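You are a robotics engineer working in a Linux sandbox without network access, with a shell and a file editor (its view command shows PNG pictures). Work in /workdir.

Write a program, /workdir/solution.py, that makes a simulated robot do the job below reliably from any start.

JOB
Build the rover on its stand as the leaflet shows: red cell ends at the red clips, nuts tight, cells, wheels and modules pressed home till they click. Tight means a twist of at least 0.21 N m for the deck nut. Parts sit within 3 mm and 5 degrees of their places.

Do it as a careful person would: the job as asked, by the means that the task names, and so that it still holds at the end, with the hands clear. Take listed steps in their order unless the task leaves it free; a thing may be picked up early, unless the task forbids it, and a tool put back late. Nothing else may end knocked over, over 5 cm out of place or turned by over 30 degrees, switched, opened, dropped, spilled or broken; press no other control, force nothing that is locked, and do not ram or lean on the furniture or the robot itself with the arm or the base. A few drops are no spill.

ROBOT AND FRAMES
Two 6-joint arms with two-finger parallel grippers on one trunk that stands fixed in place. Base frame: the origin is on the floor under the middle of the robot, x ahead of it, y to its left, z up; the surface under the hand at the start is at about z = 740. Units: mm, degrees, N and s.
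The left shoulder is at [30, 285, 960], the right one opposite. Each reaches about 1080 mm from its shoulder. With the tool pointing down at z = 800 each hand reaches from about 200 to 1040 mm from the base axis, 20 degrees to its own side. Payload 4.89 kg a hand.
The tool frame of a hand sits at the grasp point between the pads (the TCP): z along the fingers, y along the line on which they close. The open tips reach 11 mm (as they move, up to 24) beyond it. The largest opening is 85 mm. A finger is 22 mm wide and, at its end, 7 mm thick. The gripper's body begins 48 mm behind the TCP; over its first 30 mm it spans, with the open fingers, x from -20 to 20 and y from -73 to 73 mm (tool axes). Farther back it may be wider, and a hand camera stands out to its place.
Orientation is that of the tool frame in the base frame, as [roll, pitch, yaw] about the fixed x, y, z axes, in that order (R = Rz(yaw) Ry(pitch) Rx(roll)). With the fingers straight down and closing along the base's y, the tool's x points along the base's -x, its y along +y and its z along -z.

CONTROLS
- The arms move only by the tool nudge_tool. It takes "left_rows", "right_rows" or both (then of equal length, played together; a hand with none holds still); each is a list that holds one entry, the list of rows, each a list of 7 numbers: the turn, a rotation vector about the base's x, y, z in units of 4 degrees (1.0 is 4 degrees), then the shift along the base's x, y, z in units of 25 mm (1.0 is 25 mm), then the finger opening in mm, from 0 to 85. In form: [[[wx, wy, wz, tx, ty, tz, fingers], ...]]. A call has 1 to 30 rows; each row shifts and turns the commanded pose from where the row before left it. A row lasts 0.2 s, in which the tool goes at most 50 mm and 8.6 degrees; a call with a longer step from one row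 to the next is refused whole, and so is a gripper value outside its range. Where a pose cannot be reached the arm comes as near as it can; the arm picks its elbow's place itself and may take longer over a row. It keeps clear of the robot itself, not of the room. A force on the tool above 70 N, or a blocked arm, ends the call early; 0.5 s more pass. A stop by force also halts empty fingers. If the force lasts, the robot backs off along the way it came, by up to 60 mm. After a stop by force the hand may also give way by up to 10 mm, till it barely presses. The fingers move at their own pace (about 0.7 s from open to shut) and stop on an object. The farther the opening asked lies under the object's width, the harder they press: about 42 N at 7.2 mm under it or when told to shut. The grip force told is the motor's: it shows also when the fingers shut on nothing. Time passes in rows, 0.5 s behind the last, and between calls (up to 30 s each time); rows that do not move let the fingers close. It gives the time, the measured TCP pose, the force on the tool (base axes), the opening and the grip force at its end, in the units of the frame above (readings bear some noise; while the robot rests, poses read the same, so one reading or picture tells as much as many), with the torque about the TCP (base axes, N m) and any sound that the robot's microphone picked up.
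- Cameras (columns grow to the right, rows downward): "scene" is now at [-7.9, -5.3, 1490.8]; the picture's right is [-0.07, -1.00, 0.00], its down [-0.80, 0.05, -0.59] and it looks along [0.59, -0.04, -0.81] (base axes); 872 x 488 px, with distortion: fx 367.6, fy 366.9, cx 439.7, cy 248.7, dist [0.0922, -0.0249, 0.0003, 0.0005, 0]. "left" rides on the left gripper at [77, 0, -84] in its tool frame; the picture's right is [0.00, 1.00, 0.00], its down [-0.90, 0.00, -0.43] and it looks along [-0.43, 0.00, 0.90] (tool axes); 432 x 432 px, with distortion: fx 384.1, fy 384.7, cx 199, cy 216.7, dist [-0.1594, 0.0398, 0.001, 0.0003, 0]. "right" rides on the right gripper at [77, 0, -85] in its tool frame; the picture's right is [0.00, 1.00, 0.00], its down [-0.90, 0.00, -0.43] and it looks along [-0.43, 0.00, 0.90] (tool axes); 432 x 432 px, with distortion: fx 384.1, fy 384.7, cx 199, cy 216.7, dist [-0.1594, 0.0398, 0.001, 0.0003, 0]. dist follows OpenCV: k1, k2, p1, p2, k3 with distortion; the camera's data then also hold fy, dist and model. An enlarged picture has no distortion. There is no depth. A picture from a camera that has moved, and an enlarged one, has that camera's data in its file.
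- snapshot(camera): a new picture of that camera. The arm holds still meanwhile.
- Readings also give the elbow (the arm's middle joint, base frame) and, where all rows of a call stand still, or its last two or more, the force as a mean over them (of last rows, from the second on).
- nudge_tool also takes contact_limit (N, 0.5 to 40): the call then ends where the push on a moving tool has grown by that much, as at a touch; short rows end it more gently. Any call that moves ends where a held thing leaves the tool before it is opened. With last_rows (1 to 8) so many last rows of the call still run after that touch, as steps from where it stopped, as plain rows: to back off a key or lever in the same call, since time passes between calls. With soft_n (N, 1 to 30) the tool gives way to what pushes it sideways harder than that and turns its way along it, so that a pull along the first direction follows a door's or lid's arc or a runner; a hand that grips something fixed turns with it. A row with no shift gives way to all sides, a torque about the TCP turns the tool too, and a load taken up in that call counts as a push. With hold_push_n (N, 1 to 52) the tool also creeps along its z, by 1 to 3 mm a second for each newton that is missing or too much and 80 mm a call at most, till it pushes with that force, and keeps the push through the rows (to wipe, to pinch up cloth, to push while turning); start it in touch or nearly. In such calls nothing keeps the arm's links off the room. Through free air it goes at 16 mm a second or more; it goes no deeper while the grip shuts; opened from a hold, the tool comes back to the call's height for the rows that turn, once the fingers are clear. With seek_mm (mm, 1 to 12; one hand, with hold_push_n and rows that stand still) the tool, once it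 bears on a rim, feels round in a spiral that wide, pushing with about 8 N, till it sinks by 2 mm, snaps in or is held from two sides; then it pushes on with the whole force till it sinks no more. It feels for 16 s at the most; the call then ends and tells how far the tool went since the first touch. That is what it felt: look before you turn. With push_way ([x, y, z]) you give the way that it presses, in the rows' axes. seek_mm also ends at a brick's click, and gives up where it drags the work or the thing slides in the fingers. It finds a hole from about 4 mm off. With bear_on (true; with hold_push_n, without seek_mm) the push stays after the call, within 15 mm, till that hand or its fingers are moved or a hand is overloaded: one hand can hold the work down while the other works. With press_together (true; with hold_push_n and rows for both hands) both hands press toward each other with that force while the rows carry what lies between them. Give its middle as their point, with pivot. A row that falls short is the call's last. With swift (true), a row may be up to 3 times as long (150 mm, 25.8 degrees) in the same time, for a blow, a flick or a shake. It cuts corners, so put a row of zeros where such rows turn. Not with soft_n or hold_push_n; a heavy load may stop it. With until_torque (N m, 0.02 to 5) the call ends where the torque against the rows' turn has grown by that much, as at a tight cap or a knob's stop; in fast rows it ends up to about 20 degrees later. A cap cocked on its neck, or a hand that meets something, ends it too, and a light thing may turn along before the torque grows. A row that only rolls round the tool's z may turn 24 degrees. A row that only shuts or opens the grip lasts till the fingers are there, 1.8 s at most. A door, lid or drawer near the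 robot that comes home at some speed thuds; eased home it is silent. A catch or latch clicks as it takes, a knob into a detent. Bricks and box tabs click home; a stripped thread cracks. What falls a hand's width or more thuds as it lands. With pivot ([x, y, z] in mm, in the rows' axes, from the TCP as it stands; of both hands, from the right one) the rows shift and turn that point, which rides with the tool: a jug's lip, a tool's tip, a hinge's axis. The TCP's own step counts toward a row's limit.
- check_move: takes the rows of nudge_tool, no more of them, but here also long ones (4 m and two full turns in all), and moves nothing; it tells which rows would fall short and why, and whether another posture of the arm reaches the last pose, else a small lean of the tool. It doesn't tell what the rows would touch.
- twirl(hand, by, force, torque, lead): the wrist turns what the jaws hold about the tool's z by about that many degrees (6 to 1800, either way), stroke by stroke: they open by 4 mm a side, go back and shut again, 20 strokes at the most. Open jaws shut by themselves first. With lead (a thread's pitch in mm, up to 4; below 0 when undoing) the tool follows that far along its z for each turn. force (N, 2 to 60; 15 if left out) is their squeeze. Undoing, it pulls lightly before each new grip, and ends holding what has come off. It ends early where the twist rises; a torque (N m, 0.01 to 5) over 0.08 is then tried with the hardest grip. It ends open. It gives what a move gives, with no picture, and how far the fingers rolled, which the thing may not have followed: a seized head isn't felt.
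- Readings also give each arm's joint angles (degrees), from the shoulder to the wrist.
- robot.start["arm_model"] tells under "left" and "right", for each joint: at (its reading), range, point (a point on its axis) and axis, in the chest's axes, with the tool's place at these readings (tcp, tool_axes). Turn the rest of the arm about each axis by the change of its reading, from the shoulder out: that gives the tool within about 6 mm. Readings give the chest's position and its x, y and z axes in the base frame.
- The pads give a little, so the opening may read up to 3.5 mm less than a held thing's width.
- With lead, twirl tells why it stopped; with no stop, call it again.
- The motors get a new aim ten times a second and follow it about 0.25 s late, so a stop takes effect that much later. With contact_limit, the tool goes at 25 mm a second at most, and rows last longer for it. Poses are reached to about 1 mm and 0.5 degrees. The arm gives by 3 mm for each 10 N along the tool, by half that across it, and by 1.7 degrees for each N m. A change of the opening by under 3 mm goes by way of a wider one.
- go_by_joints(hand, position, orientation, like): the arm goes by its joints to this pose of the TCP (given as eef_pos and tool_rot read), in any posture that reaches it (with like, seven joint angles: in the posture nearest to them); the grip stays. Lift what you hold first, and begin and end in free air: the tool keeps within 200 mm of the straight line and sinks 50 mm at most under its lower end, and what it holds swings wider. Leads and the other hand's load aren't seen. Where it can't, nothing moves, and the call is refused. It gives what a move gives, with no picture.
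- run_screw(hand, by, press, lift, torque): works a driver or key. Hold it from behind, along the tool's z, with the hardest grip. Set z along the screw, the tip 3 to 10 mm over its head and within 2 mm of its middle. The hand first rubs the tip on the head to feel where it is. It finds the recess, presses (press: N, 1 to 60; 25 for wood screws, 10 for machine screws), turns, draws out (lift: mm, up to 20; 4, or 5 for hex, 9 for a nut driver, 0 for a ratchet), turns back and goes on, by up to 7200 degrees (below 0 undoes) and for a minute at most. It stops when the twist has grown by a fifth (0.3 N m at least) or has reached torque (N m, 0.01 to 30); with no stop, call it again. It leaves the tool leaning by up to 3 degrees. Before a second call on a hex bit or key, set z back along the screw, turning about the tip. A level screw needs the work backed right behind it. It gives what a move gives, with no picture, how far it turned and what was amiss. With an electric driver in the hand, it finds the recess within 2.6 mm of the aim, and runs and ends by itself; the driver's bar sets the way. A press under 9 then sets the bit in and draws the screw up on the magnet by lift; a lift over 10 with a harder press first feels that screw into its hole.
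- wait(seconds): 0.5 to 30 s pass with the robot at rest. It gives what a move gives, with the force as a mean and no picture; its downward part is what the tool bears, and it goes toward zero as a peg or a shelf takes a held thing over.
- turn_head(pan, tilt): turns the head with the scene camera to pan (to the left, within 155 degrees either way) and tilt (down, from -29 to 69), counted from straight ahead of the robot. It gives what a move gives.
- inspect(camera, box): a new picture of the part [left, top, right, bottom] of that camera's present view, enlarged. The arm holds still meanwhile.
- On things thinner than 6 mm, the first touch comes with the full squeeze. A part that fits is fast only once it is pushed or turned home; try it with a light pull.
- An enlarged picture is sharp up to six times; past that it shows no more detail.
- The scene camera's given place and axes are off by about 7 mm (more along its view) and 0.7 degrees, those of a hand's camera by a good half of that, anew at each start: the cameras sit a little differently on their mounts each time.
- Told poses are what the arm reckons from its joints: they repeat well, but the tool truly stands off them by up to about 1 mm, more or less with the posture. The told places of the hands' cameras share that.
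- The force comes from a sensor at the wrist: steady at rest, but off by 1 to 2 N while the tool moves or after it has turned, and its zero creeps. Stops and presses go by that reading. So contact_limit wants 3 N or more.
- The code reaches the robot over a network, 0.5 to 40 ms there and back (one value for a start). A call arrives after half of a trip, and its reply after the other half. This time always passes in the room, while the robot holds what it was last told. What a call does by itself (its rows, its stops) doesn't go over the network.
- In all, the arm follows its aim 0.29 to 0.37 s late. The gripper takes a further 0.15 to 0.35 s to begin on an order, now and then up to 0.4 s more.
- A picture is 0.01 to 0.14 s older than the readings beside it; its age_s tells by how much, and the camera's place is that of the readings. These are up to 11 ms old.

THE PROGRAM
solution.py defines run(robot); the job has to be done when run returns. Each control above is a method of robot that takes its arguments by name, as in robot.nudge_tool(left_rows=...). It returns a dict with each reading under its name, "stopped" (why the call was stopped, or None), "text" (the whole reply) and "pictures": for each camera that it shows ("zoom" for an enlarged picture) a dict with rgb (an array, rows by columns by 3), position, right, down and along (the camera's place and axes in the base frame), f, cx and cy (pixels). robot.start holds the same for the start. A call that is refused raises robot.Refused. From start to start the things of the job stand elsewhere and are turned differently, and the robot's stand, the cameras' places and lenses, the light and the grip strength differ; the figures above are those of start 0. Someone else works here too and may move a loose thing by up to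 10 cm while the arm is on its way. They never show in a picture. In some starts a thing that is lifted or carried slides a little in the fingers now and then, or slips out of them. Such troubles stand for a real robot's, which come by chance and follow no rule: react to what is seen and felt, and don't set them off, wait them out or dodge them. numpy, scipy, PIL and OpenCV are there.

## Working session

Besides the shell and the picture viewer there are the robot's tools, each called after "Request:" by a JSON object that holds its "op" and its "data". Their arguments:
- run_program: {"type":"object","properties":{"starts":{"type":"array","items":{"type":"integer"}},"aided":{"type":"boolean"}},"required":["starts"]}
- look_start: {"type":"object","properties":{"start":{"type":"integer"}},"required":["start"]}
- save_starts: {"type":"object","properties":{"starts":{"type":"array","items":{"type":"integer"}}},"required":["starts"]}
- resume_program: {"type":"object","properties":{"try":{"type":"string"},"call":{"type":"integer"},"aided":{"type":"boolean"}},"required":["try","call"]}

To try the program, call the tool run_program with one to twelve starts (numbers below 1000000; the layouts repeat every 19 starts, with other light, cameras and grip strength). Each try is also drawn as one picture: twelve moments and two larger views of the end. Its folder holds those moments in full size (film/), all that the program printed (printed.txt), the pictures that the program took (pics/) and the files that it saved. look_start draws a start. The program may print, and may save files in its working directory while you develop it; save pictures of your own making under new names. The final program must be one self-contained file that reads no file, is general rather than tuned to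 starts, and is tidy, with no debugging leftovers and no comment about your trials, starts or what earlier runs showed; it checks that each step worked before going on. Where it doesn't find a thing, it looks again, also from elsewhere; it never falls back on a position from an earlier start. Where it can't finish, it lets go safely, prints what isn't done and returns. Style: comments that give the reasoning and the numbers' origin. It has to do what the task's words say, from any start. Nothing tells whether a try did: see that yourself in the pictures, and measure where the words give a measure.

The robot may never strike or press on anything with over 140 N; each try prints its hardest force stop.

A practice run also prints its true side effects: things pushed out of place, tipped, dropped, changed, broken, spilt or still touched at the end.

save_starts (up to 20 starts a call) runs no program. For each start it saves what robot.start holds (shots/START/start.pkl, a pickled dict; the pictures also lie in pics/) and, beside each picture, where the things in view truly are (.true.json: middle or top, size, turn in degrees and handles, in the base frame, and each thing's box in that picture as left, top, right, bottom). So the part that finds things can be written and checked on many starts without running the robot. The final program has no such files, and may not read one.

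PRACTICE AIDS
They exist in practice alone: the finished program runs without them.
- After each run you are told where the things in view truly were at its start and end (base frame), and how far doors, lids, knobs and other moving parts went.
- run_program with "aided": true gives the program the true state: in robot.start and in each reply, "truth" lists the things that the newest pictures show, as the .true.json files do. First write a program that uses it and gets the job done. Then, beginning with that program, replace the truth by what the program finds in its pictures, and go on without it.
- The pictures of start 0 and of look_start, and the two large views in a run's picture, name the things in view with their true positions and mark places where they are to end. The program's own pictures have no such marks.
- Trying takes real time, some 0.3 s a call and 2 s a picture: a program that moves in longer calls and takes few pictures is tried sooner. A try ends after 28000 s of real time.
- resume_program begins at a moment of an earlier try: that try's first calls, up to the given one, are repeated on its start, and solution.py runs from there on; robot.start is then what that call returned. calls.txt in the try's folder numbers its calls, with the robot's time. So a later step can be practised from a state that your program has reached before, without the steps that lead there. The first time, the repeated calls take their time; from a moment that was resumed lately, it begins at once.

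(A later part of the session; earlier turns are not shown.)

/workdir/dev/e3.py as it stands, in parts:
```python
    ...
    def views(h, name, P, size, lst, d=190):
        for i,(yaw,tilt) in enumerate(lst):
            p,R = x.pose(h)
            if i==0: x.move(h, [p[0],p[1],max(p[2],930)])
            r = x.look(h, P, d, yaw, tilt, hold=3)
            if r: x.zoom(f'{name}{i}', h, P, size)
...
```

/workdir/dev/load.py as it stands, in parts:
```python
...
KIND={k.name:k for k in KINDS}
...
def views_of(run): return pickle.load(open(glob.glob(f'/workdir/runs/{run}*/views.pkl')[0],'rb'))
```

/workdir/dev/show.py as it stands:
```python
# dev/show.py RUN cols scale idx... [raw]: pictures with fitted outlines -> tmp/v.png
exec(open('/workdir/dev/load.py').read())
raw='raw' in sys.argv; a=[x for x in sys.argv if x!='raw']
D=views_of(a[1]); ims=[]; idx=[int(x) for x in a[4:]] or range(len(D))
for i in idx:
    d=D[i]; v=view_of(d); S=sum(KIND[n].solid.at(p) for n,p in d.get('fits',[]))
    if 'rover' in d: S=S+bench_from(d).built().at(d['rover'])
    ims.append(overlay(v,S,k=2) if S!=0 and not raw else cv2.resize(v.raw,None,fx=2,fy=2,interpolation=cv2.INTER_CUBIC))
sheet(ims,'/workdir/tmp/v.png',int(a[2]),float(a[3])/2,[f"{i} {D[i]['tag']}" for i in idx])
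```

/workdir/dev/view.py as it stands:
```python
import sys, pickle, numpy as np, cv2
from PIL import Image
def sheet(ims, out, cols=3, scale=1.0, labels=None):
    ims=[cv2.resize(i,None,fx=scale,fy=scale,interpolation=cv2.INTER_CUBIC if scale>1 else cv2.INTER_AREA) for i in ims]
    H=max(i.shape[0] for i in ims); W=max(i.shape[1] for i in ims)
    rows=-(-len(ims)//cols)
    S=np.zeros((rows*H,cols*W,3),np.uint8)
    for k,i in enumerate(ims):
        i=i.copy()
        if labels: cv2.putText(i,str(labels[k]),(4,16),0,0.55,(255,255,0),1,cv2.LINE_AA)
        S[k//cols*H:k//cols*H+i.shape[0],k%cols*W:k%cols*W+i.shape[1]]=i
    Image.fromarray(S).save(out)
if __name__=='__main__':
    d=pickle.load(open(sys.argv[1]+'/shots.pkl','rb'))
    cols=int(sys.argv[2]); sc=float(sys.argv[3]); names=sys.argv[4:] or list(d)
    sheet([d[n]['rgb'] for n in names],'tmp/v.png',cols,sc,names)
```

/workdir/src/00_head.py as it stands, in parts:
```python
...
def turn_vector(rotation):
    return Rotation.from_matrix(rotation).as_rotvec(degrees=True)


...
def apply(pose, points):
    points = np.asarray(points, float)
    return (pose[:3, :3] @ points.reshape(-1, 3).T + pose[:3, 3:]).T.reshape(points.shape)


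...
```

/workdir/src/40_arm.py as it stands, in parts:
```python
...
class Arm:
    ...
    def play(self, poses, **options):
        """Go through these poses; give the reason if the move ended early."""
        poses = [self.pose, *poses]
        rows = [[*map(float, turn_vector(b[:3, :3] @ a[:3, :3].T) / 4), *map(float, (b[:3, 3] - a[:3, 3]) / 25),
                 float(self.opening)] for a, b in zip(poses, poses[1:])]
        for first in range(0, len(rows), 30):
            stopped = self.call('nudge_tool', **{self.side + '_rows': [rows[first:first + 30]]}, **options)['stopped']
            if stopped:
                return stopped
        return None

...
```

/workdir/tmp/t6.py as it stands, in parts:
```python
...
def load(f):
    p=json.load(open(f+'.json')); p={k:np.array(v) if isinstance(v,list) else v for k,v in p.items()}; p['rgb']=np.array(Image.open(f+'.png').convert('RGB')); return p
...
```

```bash
cd /workdir && cat runs/009_start5/printed.txt | grep -v "calibrate\|plan .*cost\| measure " | sed 's/stopped in row \([0-9]*\) ([a-z]* hand): the force on the tool changed by as much as was asked; the commanded pose now lies on the row.s line, as far along as the tool got :: <>/TOUCH/; s/stopped: None :: //; s/nudge_tool //; s/  */ /g' | cut -c1-330 | head -120
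```

```text
[ 35.0 78s c17] {'contact_limit': 4} F [-0.6 0.2 1.2] w 0.0 stopped: TOUCH
[ 60.2 156s c27] search 18.5s deck 0.67[ 109 -275 -24] motor 0.64[-81 163 -22] motor 0.63[-136 163 -22] motor 0.63[-135 -163 -22] motor 0.62[ -79 -163 -21] cell 0.52[ 34 89 -22] cell 0.50[122 235 -22] controller 0.45[ -8 211 -21] line sensor 0.54[-192 -113 -36] sonar 0.48[-97 92 -15] beacon 0.46[ 18 -252 -18] wheel 0.64[-116 274
[ 60.2 156s c27] ==== spacer
[ 107.7 248s c39] v12 sight w 15.4 score 0.31 load moved [-0.53 -0.63 -0. ] turned [ 0. -0.5 -0. ] rover [ 0.15 -0.01 -0.02 -0.16 -1.02 -0.38]
[ 118.2 275s c44] {'contact_limit': 5} F [-0.7 0.6 0.3] w 14.7 stopped: TOUCH
[ 118.2 275s c44] felt True off [-0.14 0.49 0.72] F [-0.7 0.6 0.3]
[ 121.1 285s c48] placed at [ 0.2 -1.7 0. -0.4 -0.8 -0.1] 0.34
[ 121.1 285s c48] ==== spacer
[ 140.9 325s c61] v16 sight w 14.7 score 0.48 load moved [-0.38 -0.63 0.42] turned [-0. -1.6 0. ] rover [ 0.01 -0.04 0.05 -0.05 0.22 0.45]
[ 151.2 351s c66] {'contact_limit': 5} F [0.5 0.4 1.4] w 14.7 stopped: TOUCH
[ 151.2 351s c66] felt True off [ 0.69 0.28 -0.83] F [0.5 0.4 1.4]
[ 154.2 360s c70] placed at [-0.1 -1.5 0. -0.1 0.3 -0.4] 0.36
[ 154.2 360s c70] ==== cell
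[ 175.8 416s c85] v20 sight w 17.6 score 0.67 load moved [-0.21 -0.38 0.61] turned [ 0. -0.4 -0.6] rover [-0.12 0.04 0. -0.07 0.1 0.05]
[ 182.8 447s c90] {'contact_limit': 5} F [ 0.1 -0.8 -1.3] w 17.6 stopped: TOUCH
[ 182.8 447s c90] felt True off [0.06 0.48 4.99] F [ 0.1 -0.8 -1.3]
[ 184.7 456s c91] {'hold_push_n': 10} F [-2.5 -1.8 8.8] w 17.6 heard: snap
[ 184.7 456s c91] pressed 10 off [0.31 0.65 0.37]
[ 186.6 464s c92] {'hold_push_n': 18} F [-3.4 0.2 15. ] w 17.6 
[ 186.6 464s c92] pressed 18 off [ 0.37 0.86 -2.63]
[ 188.4 476s c93] {'hold_push_n': 26} F [-6.8 -1.1 27.2] w 17.6 
[ 188.4 476s c93] pressed 26 off [ 0.63 0.92 -3.72]
[ 190.3 489s c94] {'hold_push_n': 38} F [-10.1 -2.8 39.6] w 17.6 
[ 190.3 489s c94] pressed 38 off [ 0.73 0.92 -3.72]
[ 194.1 507s c97] TROUBLE the right arm fell short of its aim
[ 204.1 539s c103] search 7.7s deck 0.68[ 108 -274 -24] motor 0.63[ -79 -163 -21] motor 0.63[-135 -163 -22] motor 0.60[-80 162 -22] motor 0.60[-135 162 -22] cell 0.52[120 236 -22] controller 0.46[ -8 211 -21] line sensor 0.54[-192 -113 -36] sonar 0.48[-97 92 -15] beacon 0.46[ 18 -251 -18] wheel 0.64[-116 274 -24] wheel 0.62[-116
[ 204.1 539s c103] ==== cell
[ 233.3 599s c116] v25 sight w 17.6 score 0.55 load moved [-0.15 -0.47 -0.82] turned [ 0. 0.2 -0.7] rover [-0.01 -0.05 -0.07 1.82 -0.72 0.41]
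[ 239.2 618s c121] {'contact_limit': 5} F [-0.4 -0.7 1.8] w 17.6 stopped: TOUCH
[ 239.2 618s c121] felt True off [ 0.44 -0.47 17.02] F [-0.4 -0.7 1.8]
[ 241.1 627s c122] {'hold_push_n': 10} F [-0.8 1.7 8.9] w 17.6 
[ 241.1 627s c122] pressed 10 off [ 0.67 -0.7 16.82]
[ 243.0 638s c123] {'hold_push_n': 18} F [-0.1 -0.8 15.4] w 17.6 
[ 243.0 638s c123] pressed 18 off [ 0.78 -0.81 13.72]
[ 244.8 646s c124] {'hold_push_n': 26} F [-5. 0.8 22.2] w 17.3 
[ 244.8 646s c124] pressed 26 off [ 0.37 -0.81 6.72]
[ 246.7 656s c125] {'hold_push_n': 38} F [-5.6 4.2 37.1] w 17.6 
[ 246.7 656s c125] pressed 38 off [ 0.33 -1.18 -2.28]
[ 250.5 669s c128] TROUBLE the left arm fell short of its aim
[ 261.5 696s c134] search 8.2s deck 0.67[ 108 -274 -24] motor 0.65[ -79 -163 -21] motor 0.62[-134 -163 -22] motor 0.61[-80 162 -22] motor 0.60[-135 162 -22] controller 0.45[ -8 211 -21] line sensor 0.54[-192 -113 -36] sonar 0.47[-97 92 -15] beacon 0.46[ 18 -251 -18] wheel 0.64[-116 274 -24] wheel 0.62[-116 364 -24] wheel 0.42[-1
[ 261.5 696s c134] ==== cell
[ 261.5 696s c134] TROUBLE no plan
[ 275.1 726s c140] search 7.7s deck 0.68[ 108 -275 -24] motor 0.65[ -79 -163 -21] motor 0.63[-134 -163 -22] motor 0.61[-80 163 -22] motor 0.60[-135 162 -22] controller 0.46[ -8 211 -21] line sensor 0.54[-192 -113 -36] sonar 0.48[-97 92 -15] beacon 0.46[ 18 -251 -18] wheel 0.64[-116 274 -24] wheel 0.62[-116 364 -24] wheel 0.42[-1
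[ 275.1 726s c140] ==== cell
[ 275.1 726s c140] TROUBLE no plan
[ 288.6 760s c146] search 6.7s deck 0.68[ 109 -274 -24] motor 0.63[ -79 -163 -21] motor 0.63[-134 -163 -22] motor 0.61[-80 162 -22] motor 0.59[-135 162 -22] controller 0.46[ -8 211 -21] line sensor 0.54[-192 -113 -36] sonar 0.47[-97 92 -15] beacon 0.45[ 18 -251 -18] wheel 0.64[-116 274 -24] wheel 0.62[-116 364 -24] wheel 0.42[-1
[ 288.6 760s c146] ==== line sensor
[ 288.6 760s c146] plan line sensor 0.1s None
[ 288.6 760s c146] TROUBLE no plan
[ 301.1 792s c152] search 8.4s deck 0.68[ 109 -275 -24] motor 0.63[ -79 -163 -21] motor 0.62[-134 -163 -22] motor 0.61[-80 162 -22] motor 0.59[-135 161 -22] controller 0.46[ -8 211 -21] line sensor 0.54[-192 -113 -36] sonar 0.47[-97 92 -15] beacon 0.45[ 18 -251 -18] wheel 0.64[-116 274 -24] wheel 0.63[-116 364 -24] wheel 0.42[-1
[ 301.1 792s c152] ==== line sensor
[ 301.1 792s c152] plan line sensor 0.1s None
[ 301.1 792s c152] TROUBLE no plan
[ 315.2 826s c158] search 6.5s deck 0.68[ 109 -275 -24] motor 0.65[ -79 -163 -21] motor 0.62[-134 -163 -22] motor 0.60[-80 163 -22] motor 0.60[-135 162 -22] controller 0.46[ -8 211 -21] line sensor 0.54[-192 -113 -36] sonar 0.48[-97 92 -15] beacon 0.46[ 18 -252 -18] wheel 0.64[-116 274 -24] wheel 0.63[-116 364 -24] wheel 0.42[-1
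[ 315.2 826s c158] ==== motor
[ 342.9 875s c169] v38 sight w 19.8 score 0.65 load moved [-1.14 0.39 0.94] turned [ 0.2 0.4 -0.2] rover [ 0.09 0.13 0. 1.98 -1.02 0.43]
[ 349.1 893s c174] {'contact_limit': 5} F [ 0.4 -0.1 1.5] w 19.8 stopped: TOUCH
[ 349.1 893s c174] felt True off [-0.51 0.74 7.21] F [ 0.4 -0.1 1.5]
[ 350.9 902s c175] {'hold_push_n': 10} F [-0.4 0. 9.2] w 19.8 
[ 350.9 902s c175] pressed 10 off [-0.23 0.4 3.3 ]
[ 354.5 924s c176] {'hold_push_n': 10, 'seek_mm': 3} F [ 0.9 -0.6 1.5] w 19.8 stopped: stopped in row 6 (left hand): it sank and bears again, or is held from two sides; the commanded pose is now the measured one :: the left tool went since the first touch: [-1.1, -0.1, -5.0] | <>
[ 354.5 924s c176] sought, off [-0.97 -0.48 -1.48]
[ 357.5 934s c180] placed at [ 2.7 -0.4 1.1 1. 0.8 0.7] 0.58
[ 357.5 934s c180] ==== motor
[ 374.2 975s c192] v42 sight w 19.8 score 0.64 load moved [-0.39 0.5 0.76] turned [ 0.2 0.3 -0.4] rover [0.06 0.05 0.1 1.31 0.27 0.32]
[ 381.1 993s c197] {'contact_limit': 5} F [-0.6 0.5 0.2] w 19.8 stopped: TOUCH
[ 381.1 993s c197] felt True off [0.36 0.16 3.39] F [-0.6 0.5 0.2]
[ 383.0 1002s c198] {'hold_push_n': 10} F [-2.4 -0.9 7.7] w 19.8 
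[ 383.0 1002s c198] pressed 10 off [ 1. -0.71 1.69]
[ 386.3 1013s c202] placed at [1.8 0.3 0.3 1.4 1.1 3.8] 0.53
[ 386.3 1013s c202] ==== motor
[ 411.0 1063s c215] v46 sight w 19.8 score 0.62 load moved [-2.64 0.4 3.26] turned [-0.1 -2.2 -0.1] rover [-0.04 -0.23 0.35 -0.68 0.12 0.76]
[ 417.8 1081s c220] {'contact_limit': 5} F [0.7 0.2 1.4] w 19.8 stopped: TOUCH
[ 417.8 1081s c220] felt True off [ 0.79 -0.29 3.48] F [0.7 0.2 1.4]
[ 419.6 1090s c221] {'hold_push_n': 10} F [-0.7 -0.5 9.5] w 19.8 
[ 419.6 1090s c221] pressed 10 off [ 1.24 -0.16 3.29]
[ 429.0 1140s c222] {'hold_push_n': 10, 'seek_mm': 3} F [1.1 1.2 0.6] w 19.8 stopped: stopped in row 6 (right hand): it sank and bears again, or is held from two sides; the commanded pose is now the measured one :: the right tool went since the first touch: [-0.7, -0.2, -7.9] | <>
[ 429.0 1140s c222] sought, off [ 0.66 -2.48 -4.66]
[ 432.1 1150s c226] placed at [ 1.7 -0.4 -0.3 0.7 -1.4 0.6] 0.64
[ 432.1 1150s c226] ==== motor
[ 449.8 1190s c238] v50 sight w 19.8 score 0.57 load moved [-3.27 0.35 3.12] turned [-0.1 -2. -0. ] rover [ 0.08 -0.1 0.61 -0.45 1.04 0.19]
[ 456.4 1206s c243] {'contact_limit': 5} F [ 0.3 -0.1 -0.7] w 19.8 stopped: TOUCH
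[ 456.4 1206s c243] felt True off [ 0.9 -0.21 4.51] F [ 0.3 -0.1 -0.7]
[ 458.2 1215s c244] {'hold_push_n': 10} F [-2.1 -1.6 10.2] w 19.8 
[ 458.2 1215s c244] pressed 10 off [ 0.59 -0.4 3.91]
[ 464.3 1244s c245] {'hold_push_n': 10, 'seek_mm': 3} F [-1.1 0.2 1. ] w 19.8 stopped: stopped in row 6 (right hand): it sank and bears again, or is held from two sides; the commanded pose is now the measured one :: the right tool went since the first touch: [-0.2, -2.0, -7.9] | <>
[ 464.3 1244s c245] sought, off [ 0.78 -2.79 -3.97]
[ 467.3 1253s c249] placed at [ 0.5 0. 1.2 0.4 -1. 1.3] 0.61
[ 467.3 1253s c249] ==== deck
[ 489.5 1300s c261] v55 sight w 54.1 score 0.6 load moved [-0.96 -0.71 1.42] turned [ 0.1 0.1 -0.2] rover [ 0. -0.12 0.71 -0.31 -0.77 -0.12]
[ 496.8 1315s c266] {'contact_limit': 5} F [-0.4 0.2 1. ] w 54.1 stopped: TOUCH
[ 496.8 1315s c266] felt True off [ 0.12 0.27 15.12] F [-0.4 0.2 1. ]
[ 508.2 1378s c267] {'hold_push_n': 10, 'seek_mm': 3} F [-0.4 -0.7 0.9] w 54.1 stopped: stopped in row 6 (right hand): it sank and bears again, or is held from two sides; the commanded pose is now the measured one :: the right tool went since the first touch: [-1.5, 1.7, -4.2] | <>
[ 508.2 1378s c267] sought, off [-0.89 1.75 10.74]
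[ 511.3 1386s c271] placed at [ 0.1 -8.1 0.5 -1.7 0.7 12. ] 0.61
[ 511.3 1386s c271] ==== nut
[ 526.5 1413s c282] v59 sight w 25.9 score 0.45 load moved [-1.45 -0.83 1.55] turned [-0.1 -1.8 -0. ] rover [ 0.12 0.05 0.38 -0.14 -1.71 -0.15]
[ 533.7 1430s c287] {'contact_limit': 5} F [0.3 0.2 0.6] w 25.9 stopped: TOUCH
[ 533.7 1430s c287] felt True off [0.66 0.02 6.12] F [0.3 0.2 0.6]
[ 601.1 1621s c290] twirl {'hand': 'right', 'by': 1800, 'lead': 1.25, 'torque': 0.3} F [ 0.8 -3.6 -1.6] w 39.0 fingers rolled: 1030.0 | strokes: 7
[ 601.1 1621s c290] twirled, short by [-0.76 0.57 -3.32]
[ 665.2 1794s c291] twirl {'hand': 'right', 'by': 1800, 'lead': 1.25, 'torque': 0.3} F [ 0.8 -4.1 -1.6] w 39.0 fingers rolled: 900.0 | strokes: 6
[ 665.2 1794s c291] twirled, short by [-0.86 0.67 -1.02]
[ 700.4 1906s c292] twirl {'hand': 'right', 'by': 1800, 'lead': 1.25, 'torque': 0.3} F [0.2 1.1 0.9] w 39.0 stopped: the twist at the wrist rose to the torque asked for :: fingers rolled: 201.0 | strokes: 4 | stopped: <>
[ 700.4 1906s c292] twirled, short by [-1.26 0.67 -1.22]
[ 713.0 1957s c293] twirl {'hand': 'right', 'by': 1800, 'lead': 1.25, 'torque': 0.3} F [0.1 0.7 1.5] w 40.3 stopped: the twist at the wrist rose to the torque asked for :: fingers rolled: 0.0 | strokes: 2 | stopped: <>
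[ 713.0 1957s c293] twirled, short by [-1.56 0.67 -1.32]
[ 725.7 2000s c294] twirl {'hand': 'right', 'by': 1800, 'lead': 1.25, 'torque': 0.3} F [0.4 0.6 0.8] w 40.3 stopped: the twist at the wrist rose to the torque asked for :: fingers rolled: 0.0 | strokes: 2 | stopped: <>
[ 725.7 2000s c294] twirled, short by [-1.56 0.67 -1.42]
[ 727.1 2003s c296] placed at [ 0.3 -1.1 0. -0.1 -1.8 -0.1] 0.53
[ 727.1 2003s c296] ==== nut
[ 743.2 2027s c307] v63 sight w 28.2 score 0.6 load moved [-0.1 -0.7 0.84] turned [ 0.3 -1. 0. ] rover [ 0.32 0.19 -0.58 0.2 0.05 0.59]
[ 750.4 2040s c312] {'contact_limit': 5} F [0.4 0. 0. ] w 28.2 stopped: TOUCH
[ 750.4 2040s c312] felt True off [-0.11 -0.08 5.51] F [0.4 0. 0. ]
[ 817.8 2256s c315] twirl {'hand': 'right', 'by': 1800, 'lead': 1.25, 'torque': 0.3} F [ 0.8 -4.7 -1.9] w 41.6 fingers rolled: 1030.0 | strokes: 7
[ 817.8 2256s c315] twirled, short by [ 0.44 -0.27 -2.71]
[ 882.5 2453s c316] twirl {'hand': 'right', 'by': 1800, 'lead': 1.25, 'torque': 0.3} F [ 1.1 -4.3 -2.1] w 42.2 fingers rolled: 900.0 | strokes: 6
[ 882.5 2453s c316] twirled, short by [ 0.24 -0.67 -0.51]
[ 884.1 2457s c318] placed at [-1.3 0.8 0. -0.2 1.7 -0.1] 0.52
[ 884.1 2457s c318] ==== wheel
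```

View /workdir/runs/009_start5/film.png

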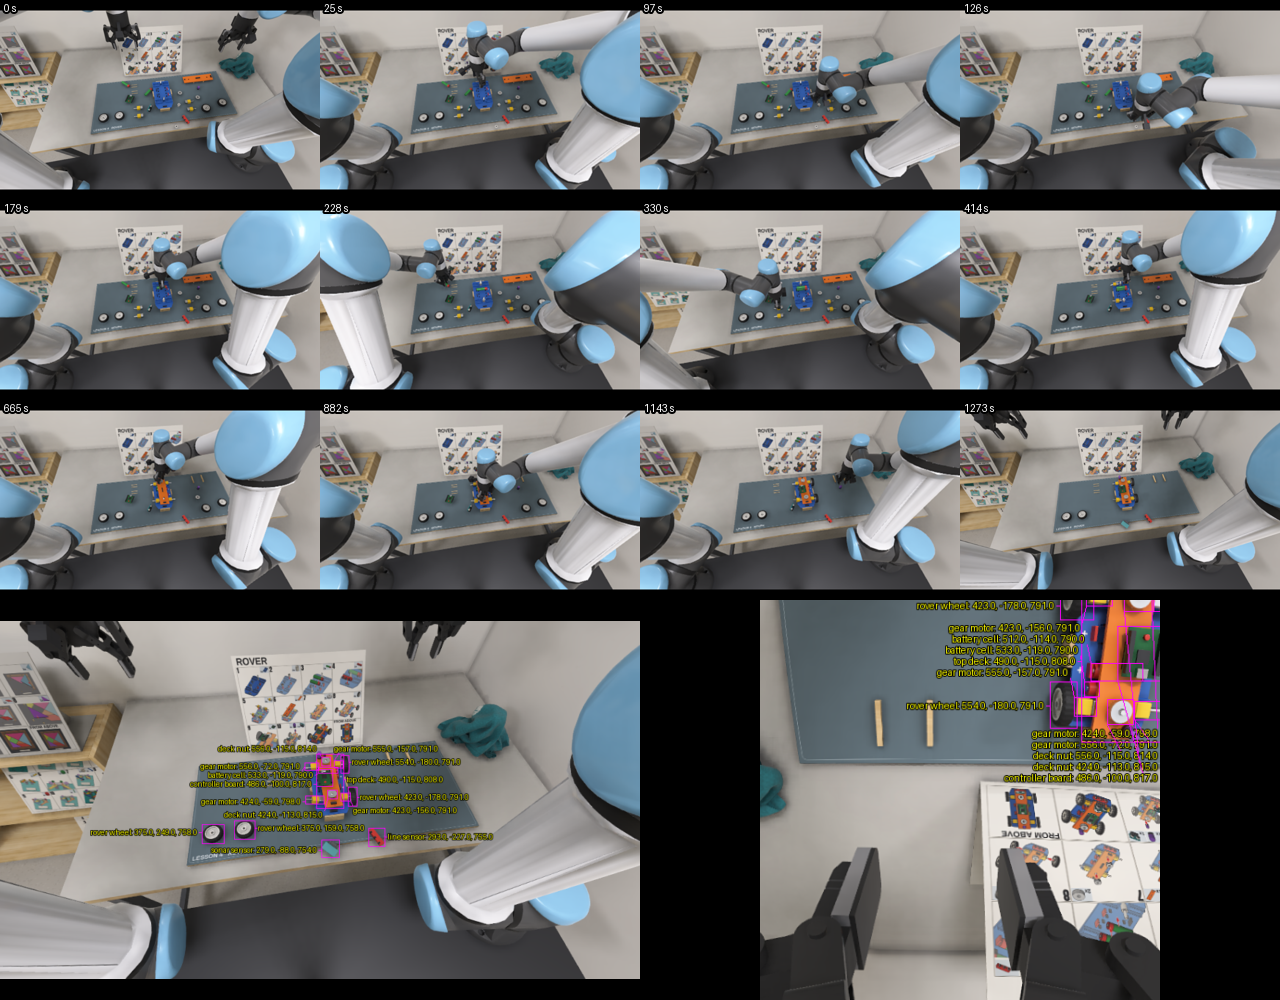

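```bash
cd /workdir && cat > dev/lg.sh <<'E'
#!/bin/sh
# dev/lg.sh RUNDIR_GLOB : compact log
cat /workdir/runs/$1*/printed.txt | grep -v '^$' | sed 's/stopped in row \([0-9]*\) ([a-z]* hand): the force on the tool changed by as much as was asked; the commanded pose now lies on the row.s line, as far along as the tool got :: <>/TOUCH/; s/stopped: None :: //; s/nudge_tool //; s/; the commanded pose is now the measured one//; s/  */ /g'
E
chmod +x dev/lg.sh; dev/lg.sh 009_start5 | grep -v "calibrate\| measure .* True\|search" | sed -n '/==== wheel/,$p' | cut -c1-220 | head -90
```

```text
[ 884.1 2457s c318] ==== wheel
[ 884.1 2457s c318] plan wheel 0.2s cost 16.8 left w56 o72 lean 45/45 yaw 15/91 mid [ 6. 0. 17.] slide [0. 0. 0.]
[ 889.1 2463s c319] TROUBLE no free way for the left arm
[ 899.4 2481s c325] ==== wheel
[ 899.4 2481s c325] plan wheel 0.1s cost 16.1 left w56 o72 lean 45/45 yaw 15/91 mid [ 6. 0. 17.] slide [0. 0. 0.]
[ 908.2 2490s c326] TROUBLE no free way for the left arm
[ 916.7 2509s c332] ==== wheel
[ 916.7 2509s c332] plan wheel 0.1s cost 18.0 left w56 o72 lean 45/52 yaw 15/117 mid [ 6. 0. 17.] slide [0. 0. 0.]
[ 925.5 2519s c333] TROUBLE no free way for the left arm
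[ 933.6 2538s c339] ==== wheel
[ 933.6 2538s c339] plan wheel 0.1s cost 18.0 left w56 o72 lean 45/52 yaw 15/117 mid [ 6. -0. 17.] slide [0. 0. 0.]
[ 942.7 2549s c340] TROUBLE no free way for the left arm
[ 950.9 2568s c346] ==== wheel
[ 950.9 2568s c346] plan wheel 0.2s cost 16.4 right w56 o72 lean 45/45 yaw -75/-90 mid [ 6. -0. 17.] slide [0. 0. 0.]
[ 965.0 2586s c350] plan wheel 0.1s cost 15.8 right w56 o72 lean 46/45 yaw -74/-90 mid [ 6. -0. 17.] slide [0. 0. 0.]
[ 980.4 2615s c360] v75 sight w 56.0 score 0.3 load moved [-1.44 -0.26 -0.49] turned [ 0.2 -0.2 -0.2] rover [-0.15 -0.44 -0.49 -0.31 0.33 -0.05]
[ 987.0 2629s c365] {'contact_limit': 5} F [ 0.5 0.4 -0.9] w 56.0 stopped: TOUCH
[ 987.0 2629s c365] felt True off [ 0.24 -10.23 -0.45] F [ 0.5 0.4 -0.9]
[ 988.8 2639s c366] {'hold_push_n': 10} F [ 0.9 -7.8 -2.3] w 56.0 heard: snap
[ 988.8 2639s c366] pressed 10 off [ 0.24 1.22 -0.93]
[ 990.7 2651s c367] {'hold_push_n': 18} F [ 0.4 -11.9 -1.1] w 55.7 
[ 990.7 2651s c367] pressed 18 off [ 0.73 6.43 -0.19]
[ 992.5 2664s c368] {'hold_push_n': 26} F [ 0.7 -10.7 -1.2] w 55.7 
[ 992.5 2664s c368] pressed 26 off [ 0.39 20.24 -0.04]
[ 994.4 2678s c369] {'hold_push_n': 38} F [ 0.7 -10.4 -1.4] w 55.7 
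[ 994.4 2678s c369] pressed 38 off [-0.07 44.03 -0.02]
[ 998.0 2690s c373] placed at [ 0.1 0. -0. -0. -0. 0.2] 0.01
[ 998.0 2690s c373] ==== wheel
[ 998.0 2690s c373] plan wheel 0.2s cost 15.8 right w56 o72 lean 45/45 yaw 75/-90 mid [ 6. 0. 17.] slide [0. 0. 0.]
[1006.5 2702s c377] v78 measure wheel False 0.37 at [-114.3 -365.2 -23.2] moved [0. 0. 0.] tipped 0.06
[1006.5 2702s c377] TROUBLE the wheel is not where it was
[1017.2 2724s c383] ==== wheel
[1017.2 2724s c383] plan wheel 0.1s cost 15.6 right w56 o72 lean 45/45 yaw 0/90 mid [-6. 0. 17.] slide [0. 0. 0.]
[1031.1 2739s c387] plan wheel 0.1s cost 15.5 right w56 o72 lean 44/45 yaw 0/90 mid [-6. 0. 17.] slide [0. 0. 0.]
[1045.9 2763s c395] v82 sight w 56.0 score 0.64 load moved [ 1.38 -0.71 -0.66] turned [ 0. -1.4 0. ] rover [-0.02 0.01 0. 0.06 -0.04 0.53]
[1053.5 2774s c400] felt False off [ 0.69 1.06 -0.53] F [-0.3 -0.2 -0.3]
[1055.4 2777s c401] {'hold_push_n': 10} F [-0.6 -0.6 -0.5] w 56.0 
[1055.4 2777s c401] pressed 10 off [ 0.66 15.56 -0.03]
[1057.2 2783s c402] {'hold_push_n': 18} F [-1.2 -1.9 0.5] w 56.0 heard: snap
[1057.2 2783s c402] pressed 18 off [ 0.11 40.57 -0.05]
[1059.1 2796s c403] {'hold_push_n': 26} F [ -0.6 -12.8 0.9] w 56.0 
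[1059.1 2796s c403] pressed 26 off [ 0.88 51.72 0.07]
[1061.0 2807s c404] {'hold_push_n': 38} F [ 0.4 -12.7 0. ] w 56.0 
[1061.0 2807s c404] pressed 38 off [ 1.13 71.81 0.47]
[1064.3 2815s c408] placed at [-0.4 0.6 -0. 2. -1. -0.4] 0.01
[1064.3 2815s c408] ==== controller
[1064.3 2816s c408] plan controller 0.1s cost 4.0 left w44 o60 lean 0/0 yaw -21/1 mid [-0. 0. 18.] slide [0. 0. 0.]
[1074.1 2828s c411] plan controller 0.1s cost 3.3 left w44 o60 lean 0/0 yaw -22/1 mid [-0. 0. 18.] slide [0. 0. 0.]
[1076.0 2831s c413] plan controller 0.1s cost 3.2 left w44 o60 lean 0/0 yaw -22/1 mid [-0. 0. 18.] slide [0. 0. 0.]
[1091.0 2869s c423] v87 sight w 44.2 score 0.38 load moved [-1.03 -0.73 -1.27] turned [-0.3 0.6 -0.5] rover [-0.01 0.01 0.06 0.42 0.01 0.07]
[1098.0 2914s c428] {'contact_limit': 5} F [0.4 8.9 0.3] w 44.2 stopped: TOUCH
[1098.0 2914s c428] felt True off [-0.84 -0.11 4.79] F [0.4 8.9 0.3]
[1099.9 2924s c429] {'hold_push_n': 10} F [-1.4 14.1 10.3] w 44.2 
[1099.9 2924s c429] pressed 10 off [ 0.07 -0.62 0.51]
[1101.8 2934s c430] {'hold_push_n': 18} F [-2.8 15.3 16.5] w 44.2 
[1101.8 2934s c430] pressed 18 off [ 0.27 -0.57 0.11]
[1103.6 2944s c431] {'hold_push_n': 26} F [-2.1 12.8 22.3] w 43.5 
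[1103.6 2944s c431] pressed 26 off [ 0.54 -1.07 -5.88]
[1105.5 2956s c432] {'hold_push_n': 38} F [-5.1 16.5 38. ] w 44.2 
[1105.5 2956s c432] pressed 38 off [ 0.68 -1.76 -6.36]
[1109.9 2972s c435] TROUBLE the left arm fell short of its aim
[1120.7 2988s c441] ==== controller
[1120.7 2988s c441] TROUBLE no plan
[1129.2 3002s c447] ==== beacon
[1129.2 3003s c447] plan beacon 0.1s cost 3.7 right w16 o32 lean 0/0 yaw 0/1 mid [ 0. 0. 17.] slide [0. 0. 0.]
[1139.5 3014s c450] plan beacon 0.0s cost 3.0 right w16 o32 lean 0/0 yaw 0/1 mid [-0. 0. 17.] slide [0. 0. 0.]
[1154.0 3038s c460] v94 sight w 16.0 score 0.27 load moved [-0.67 -0.55 -0.22] turned [-0.2 -0.2 -0. ] rover [-0.01 -0.01 0.06 0.84 0.19 0.12]
[1160.8 3051s c465] felt False off [0.46 0.06 1.25] F [ 0.5 -0.9 4.4]
[1162.7 3063s c466] {'hold_push_n': 10} F [ 0.2 -1.5 8.9] w 16.0 
[1162.7 3063s c466] pressed 10 off [0.51 0.1 1.05]
[1164.6 3074s c467] {'hold_push_n': 18} F [-2. 2.6 17.4] w 16.0 
[1164.6 3074s c467] pressed 18 off [ 1.24 1.55 -1.05]
[1166.4 3084s c468] {'hold_push_n': 26} F [-1.6 2.6 25. ] w 15.7 
[1166.4 3084s c468] pressed 26 off [ 1.35 1.39 -4.44]
[1168.3 3095s c469] {'hold_push_n': 38} F [-5.6 1.7 38.7] w 15.7 
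[1168.3 3095s c469] pressed 38 off [ 1.66 1.23 -4.84]
[1172.3 3118s c472] TROUBLE the right arm fell short of its aim
[1182.0 3134s c478] ==== beacon
[1182.0 3134s c478] plan beacon 0.0s cost 4.4 right w16 o32 lean 0/0 yaw 0/1 mid [ 0. 0. 17.] slide [0. 0. 0.]
[1192.7 3147s c481] v98 measure beacon False 0.53 at [148.7 -4.9 -17.6] moved [0. 0. 0.] tipped 0.13
[1192.7 3147s c481] TROUBLE the beacon is not where it was
[1202.9 3164s c487] ==== sonar
[1202.9 3165s c487] plan sonar 0.3s cost 7.2 right w13 o29 lean 0/0 yaw -30/-89 mid [-6. 1. 24.] slide [0. 0. 0.]
[1214.3 3179s c490] plan sonar 0.1s cost 6.9 right w13 o29 lean 0/0 yaw -30/-89 mid [-6. 1. 24.] slide [0. 0. 0.]
[1229.4 3204s c500] v102 sight w 13.1 score 0.34 load moved [ 0.27 -0.11 -0.45] turned [ 0. 0.6 -0.2] rover [ 0. 0. -0. 0.07 -0.28 0.02]
[1236.1 3217s c505] {'contact_limit': 5} F [0.2 0.4 0.9] w 13.1 stopped: TOUCH
[1236.1 3217s c505] felt True off [ 0.32 -0.27 7.29] F [0.2 0.4 0.9]
[1238.0 3229s c506] {'hold_push_n': 10} F [-0.6 0.6 8.2] w 13.1 
[1238.0 3229s c506] pressed 10 off [1.08 0.25 5.71]
[1239.8 3240s c507] {'hold_push_n': 18} F [-1.6 2.9 16.3] w 13.1 
```

```bash
cd /workdir
ls runs/009_start6/film | tr '\n' ' '; python3 - <<'E'
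import cv2,glob
f=sorted(glob.glob('/workdir/runs/009_start6/film/*'))
im=cv2.imread('/workdir/runs/009_start6/film.png'); cv2.imwrite('/workdir/tmp/a.png', im[380:1000])
import pickle
D=pickle.load(open('/workdir/runs/009_start5/views.pkl','rb'))
print(D[12]['truth'][:2]); print([(i,d['tag']) for i,d in enumerate(D) if d['tag']!='scene'][-22:])
E
```

```text
00_0s.png 01_0s.png 02_4s.png 03_4s.png 04_4s.png 05_4s.png 06_9s.png 07_9s.png 08_9s.png 09_9s.png 10_9s.png 11_9s.png [{'name': 'gear motor', 'centre': [350.0, 63.0, 760.0], 'size': [20.0, 20.0, 57.0], 'yaw': 90.0, 'tilt': 90, 'foot_top_z': [750.0, 770.0]}, {'name': 'gear motor', 'centre': [350.0, -262.0, 760.0], 'size': [20.0, 20.0, 57.0], 'yaw': 90.0, 'tilt': 90, 'foot_top_z': [750.0, 770.0]}]
[(64, 'seat'), (65, 'seat'), (74, 'take'), (75, 'sight'), (76, 'seat'), (77, 'seat'), (78, 'take'), (81, 'take'), (82, 'sight'), (83, 'seat'), (84, 'seat'), (85, 'take'), (86, 'take'), (87, 'sight'), (88, 'seat'), (93, 'take'), (94, 'sight'), (95, 'seat'), (98, 'take'), (101, 'take'), (102, 'sight'), (103, 'seat')]
```

View /workdir/tmp/a.png

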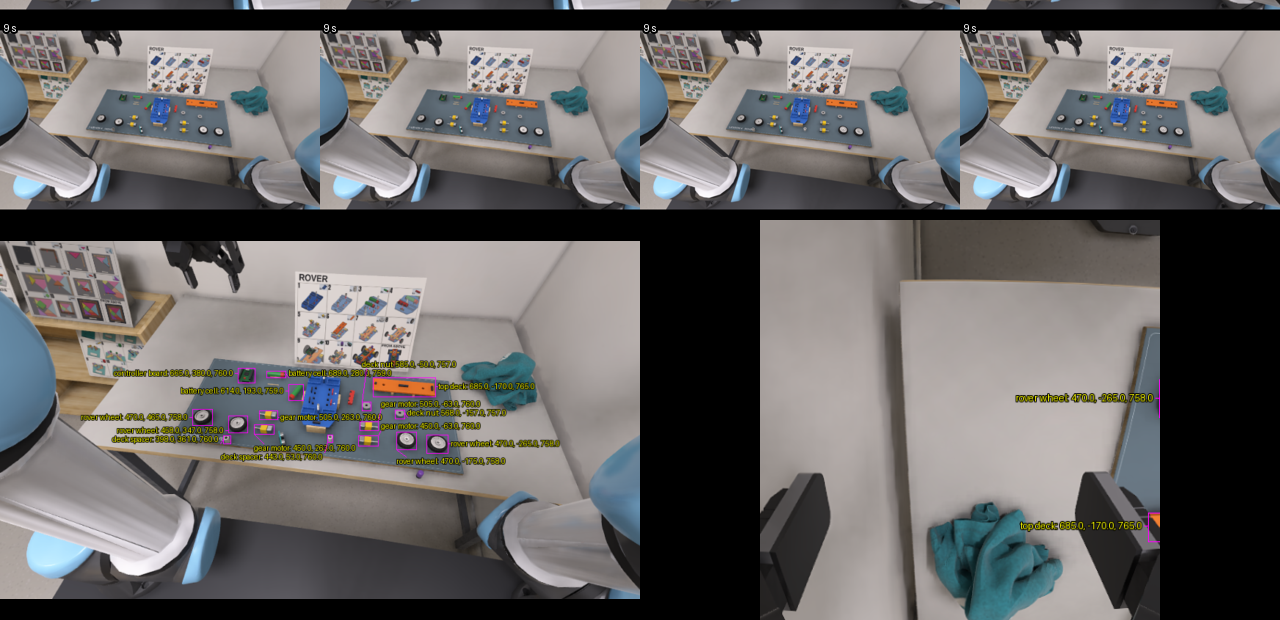

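```bash
cd /workdir && cat > dev/t_truth.py <<'E'
exec(open('/workdir/dev/load.py').read())
NAME={'spacer':'deck spacer','cell':'battery cell','motor':'gear motor','deck':'top deck','nut':'deck nut','wheel':'rover wheel','controller':'controller board','sonar':'sonar sensor','line sensor':'line sensor','beacon':'beacon'}
def true_of(d,n,c):
    T=[t for t in d['truth'] or [] if NAME[n] in t['name']]
    t=min(T,key=lambda t:np.linalg.norm(np.array(t['centre'])-c),default=None)
    return t if t and np.linalg.norm(np.array(t['centre'])-c)<20 else None
if __name__=='__main__':
  D=views_of(sys.argv[1])
  for i,d in enumerate(D):
    if d['tag'] in('sight','take') and d.get('fits'):
        n,p=d['fits'][0]; k=KIND[n]; c=apply(p,k.middle); t=true_of(d,n,c)
        if not t: print(i,d['tag'],n,'no truth'); continue
        s=f"{i} {d['tag']} {d['side'][0]} {n} fit-true {c-t['centre']}"
        if d['tag']=='sight': s+=f" prior-true {apply(d['tool']@d['load'][1],k.middle)-t['centre']} rover {d['rover'][:3,3]} {turn_vector(d['rover'][:3,:3])}"
        print(s, t['size'] if d['tag']=='take' else '')
E
OMP_NUM_THREADS=1 python3 dev/t_truth.py 009_start5 | cut -c1-170; python3 dev/show.py 009_start5 4 0.8 13 38 46 55 59 75 76 87 88 94 95 102
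```

```text
11 take r spacer fit-true [-1.26 -0.63 -0.8 ] [16.0, 16.0, 20.0]
12 sight r spacer fit-true [-1.12  0.03 -0.95] prior-true [-1.66  0.66 -0.95] rover [ 483.96 -100.92  779.99] [0.19 0.23 0.62] 
15 take r spacer fit-true [-2.1  -1.09 -0.68] [16.0, 16.0, 20.0]
16 sight r spacer fit-true [-1.09 -0.77 -0.77] prior-true [-1.47 -0.15 -0.35] rover [484.06 -99.68 780.82] [0.06 0.2  0.69] 
19 take r cell fit-true [-1.88 -0.   -0.92] [65.0, 18.0, 18.0]
20 sight r cell fit-true [-1.1   1.25 -0.9 ] prior-true [-0.72  1.47 -0.29] rover [484.04 -99.8  780.42] [-0.07  0.28  0.64] 
24 take l cell fit-true [ 0.04  0.06 -0.76] [65.0, 18.0, 18.0]
25 sight l cell fit-true [ 0.31 -0.31 -0.68] prior-true [-0.16 -0.46 -1.51] rover [ 485.94 -100.6   780.78] [0.03 0.19 0.56] 
37 take l motor fit-true [ 0.07 -1.   -0.68] [20.0, 20.0, 57.0]
38 sight l motor fit-true [ 0.26 -1.74 -1.96] prior-true [-0.14 -0.61 -1.02] rover [ 486.1  -100.9   780.79] [0.13 0.37 0.64] 
41 take l motor fit-true [ 0.11 -1.35 -0.7 ] [20.0, 20.0, 57.0]
42 sight l motor fit-true [ 0.27 -1.47 -1.65] prior-true [-0.23 -1.08 -0.88] rover [485.42 -99.61 780.68] [0.1  0.29 0.74] 
45 take r motor fit-true [-0.88  0.76 -0.35] [20.0, 20.0, 57.0]
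46 sight r motor fit-true [-0.49 -2.14 -3.89] prior-true [-0.91  0.51 -0.62] rover [483.43 -99.79 781.13] [0.01 0.01 0.99] 
49 take r motor fit-true [-0.84  0.82 -0.31] [20.0, 20.0, 57.0]
50 sight r motor fit-true [-0.81 -1.22 -3.36] prior-true [-1.18  2.05 -0.24] rover [483.65 -98.86 780.56] [0.13 0.14 1.25] 
53 take r deck fit-true [ 0.17 -0.34 -1.39] [54.0, 206.0, 14.0]
54 take r deck fit-true [ 0.22 -0.38 -1.36] [54.0, 206.0, 14.0]
55 sight r deck fit-true [-2.46 -0.15 -1.74] prior-true [-3.42  0.56 -0.31] rover [ 483.81 -100.67  780.25] [0.05 0.12 1.35] 
58 take r nut fit-true [-1.17 -0.1  -0.58] [28.0, 28.0, 14.0]
59 sight r nut fit-true [ 0.18  0.04 -2.25] prior-true [-1.28  0.86 -0.7 ] rover [ 483.99 -101.6   780.22] [0.17 0.28 1.02] 
62 take r nut fit-true [-0.86  0.03 -0.56] [28.0, 28.0, 14.0]
63 sight r nut fit-true [-1.43 -0.5  -1.54] prior-true [-1.54  0.19 -0.7 ] rover [484.32 -99.84 780.96] [0.37 0.43 0.05] 
74 take r wheel fit-true [-0.92 -0.78 -0.96] [56.0, 56.0, 16.0]
75 sight r wheel fit-true [-0.81  0.46 -1.01] prior-true [-0.56  1.82 -0.34] rover [483.8  -99.57 780.32] [-0.1  -0.2   0.14] 
78 take wheel no truth
81 take r wheel fit-true [-0.68  0.37 -0.75] [56.0, 56.0, 16.0]
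82 sight r wheel fit-true [-0.2  -0.17 -0.57] prior-true [-0.93  1.26 -0.05] rover [484.18 -99.93 780.9 ] [0.03 0.25 0.64] 
85 take l controller fit-true [0.44 0.03 0.11] [44.0, 56.0, 21.0]
86 take l controller fit-true [ 0.14 -0.28  0.3 ] [44.0, 56.0, 21.0]
87 sight l controller fit-true [-0.02 -0.55  0.22] prior-true [-1.06  0.17 -1.04] rover [484.53 -99.88 780.44] [0.04 0.25 0.7 ] 
93 take beacon no truth
94 sight beacon no truth
98 take beacon no truth
101 take sonar no truth
102 sight sonar no truth
```

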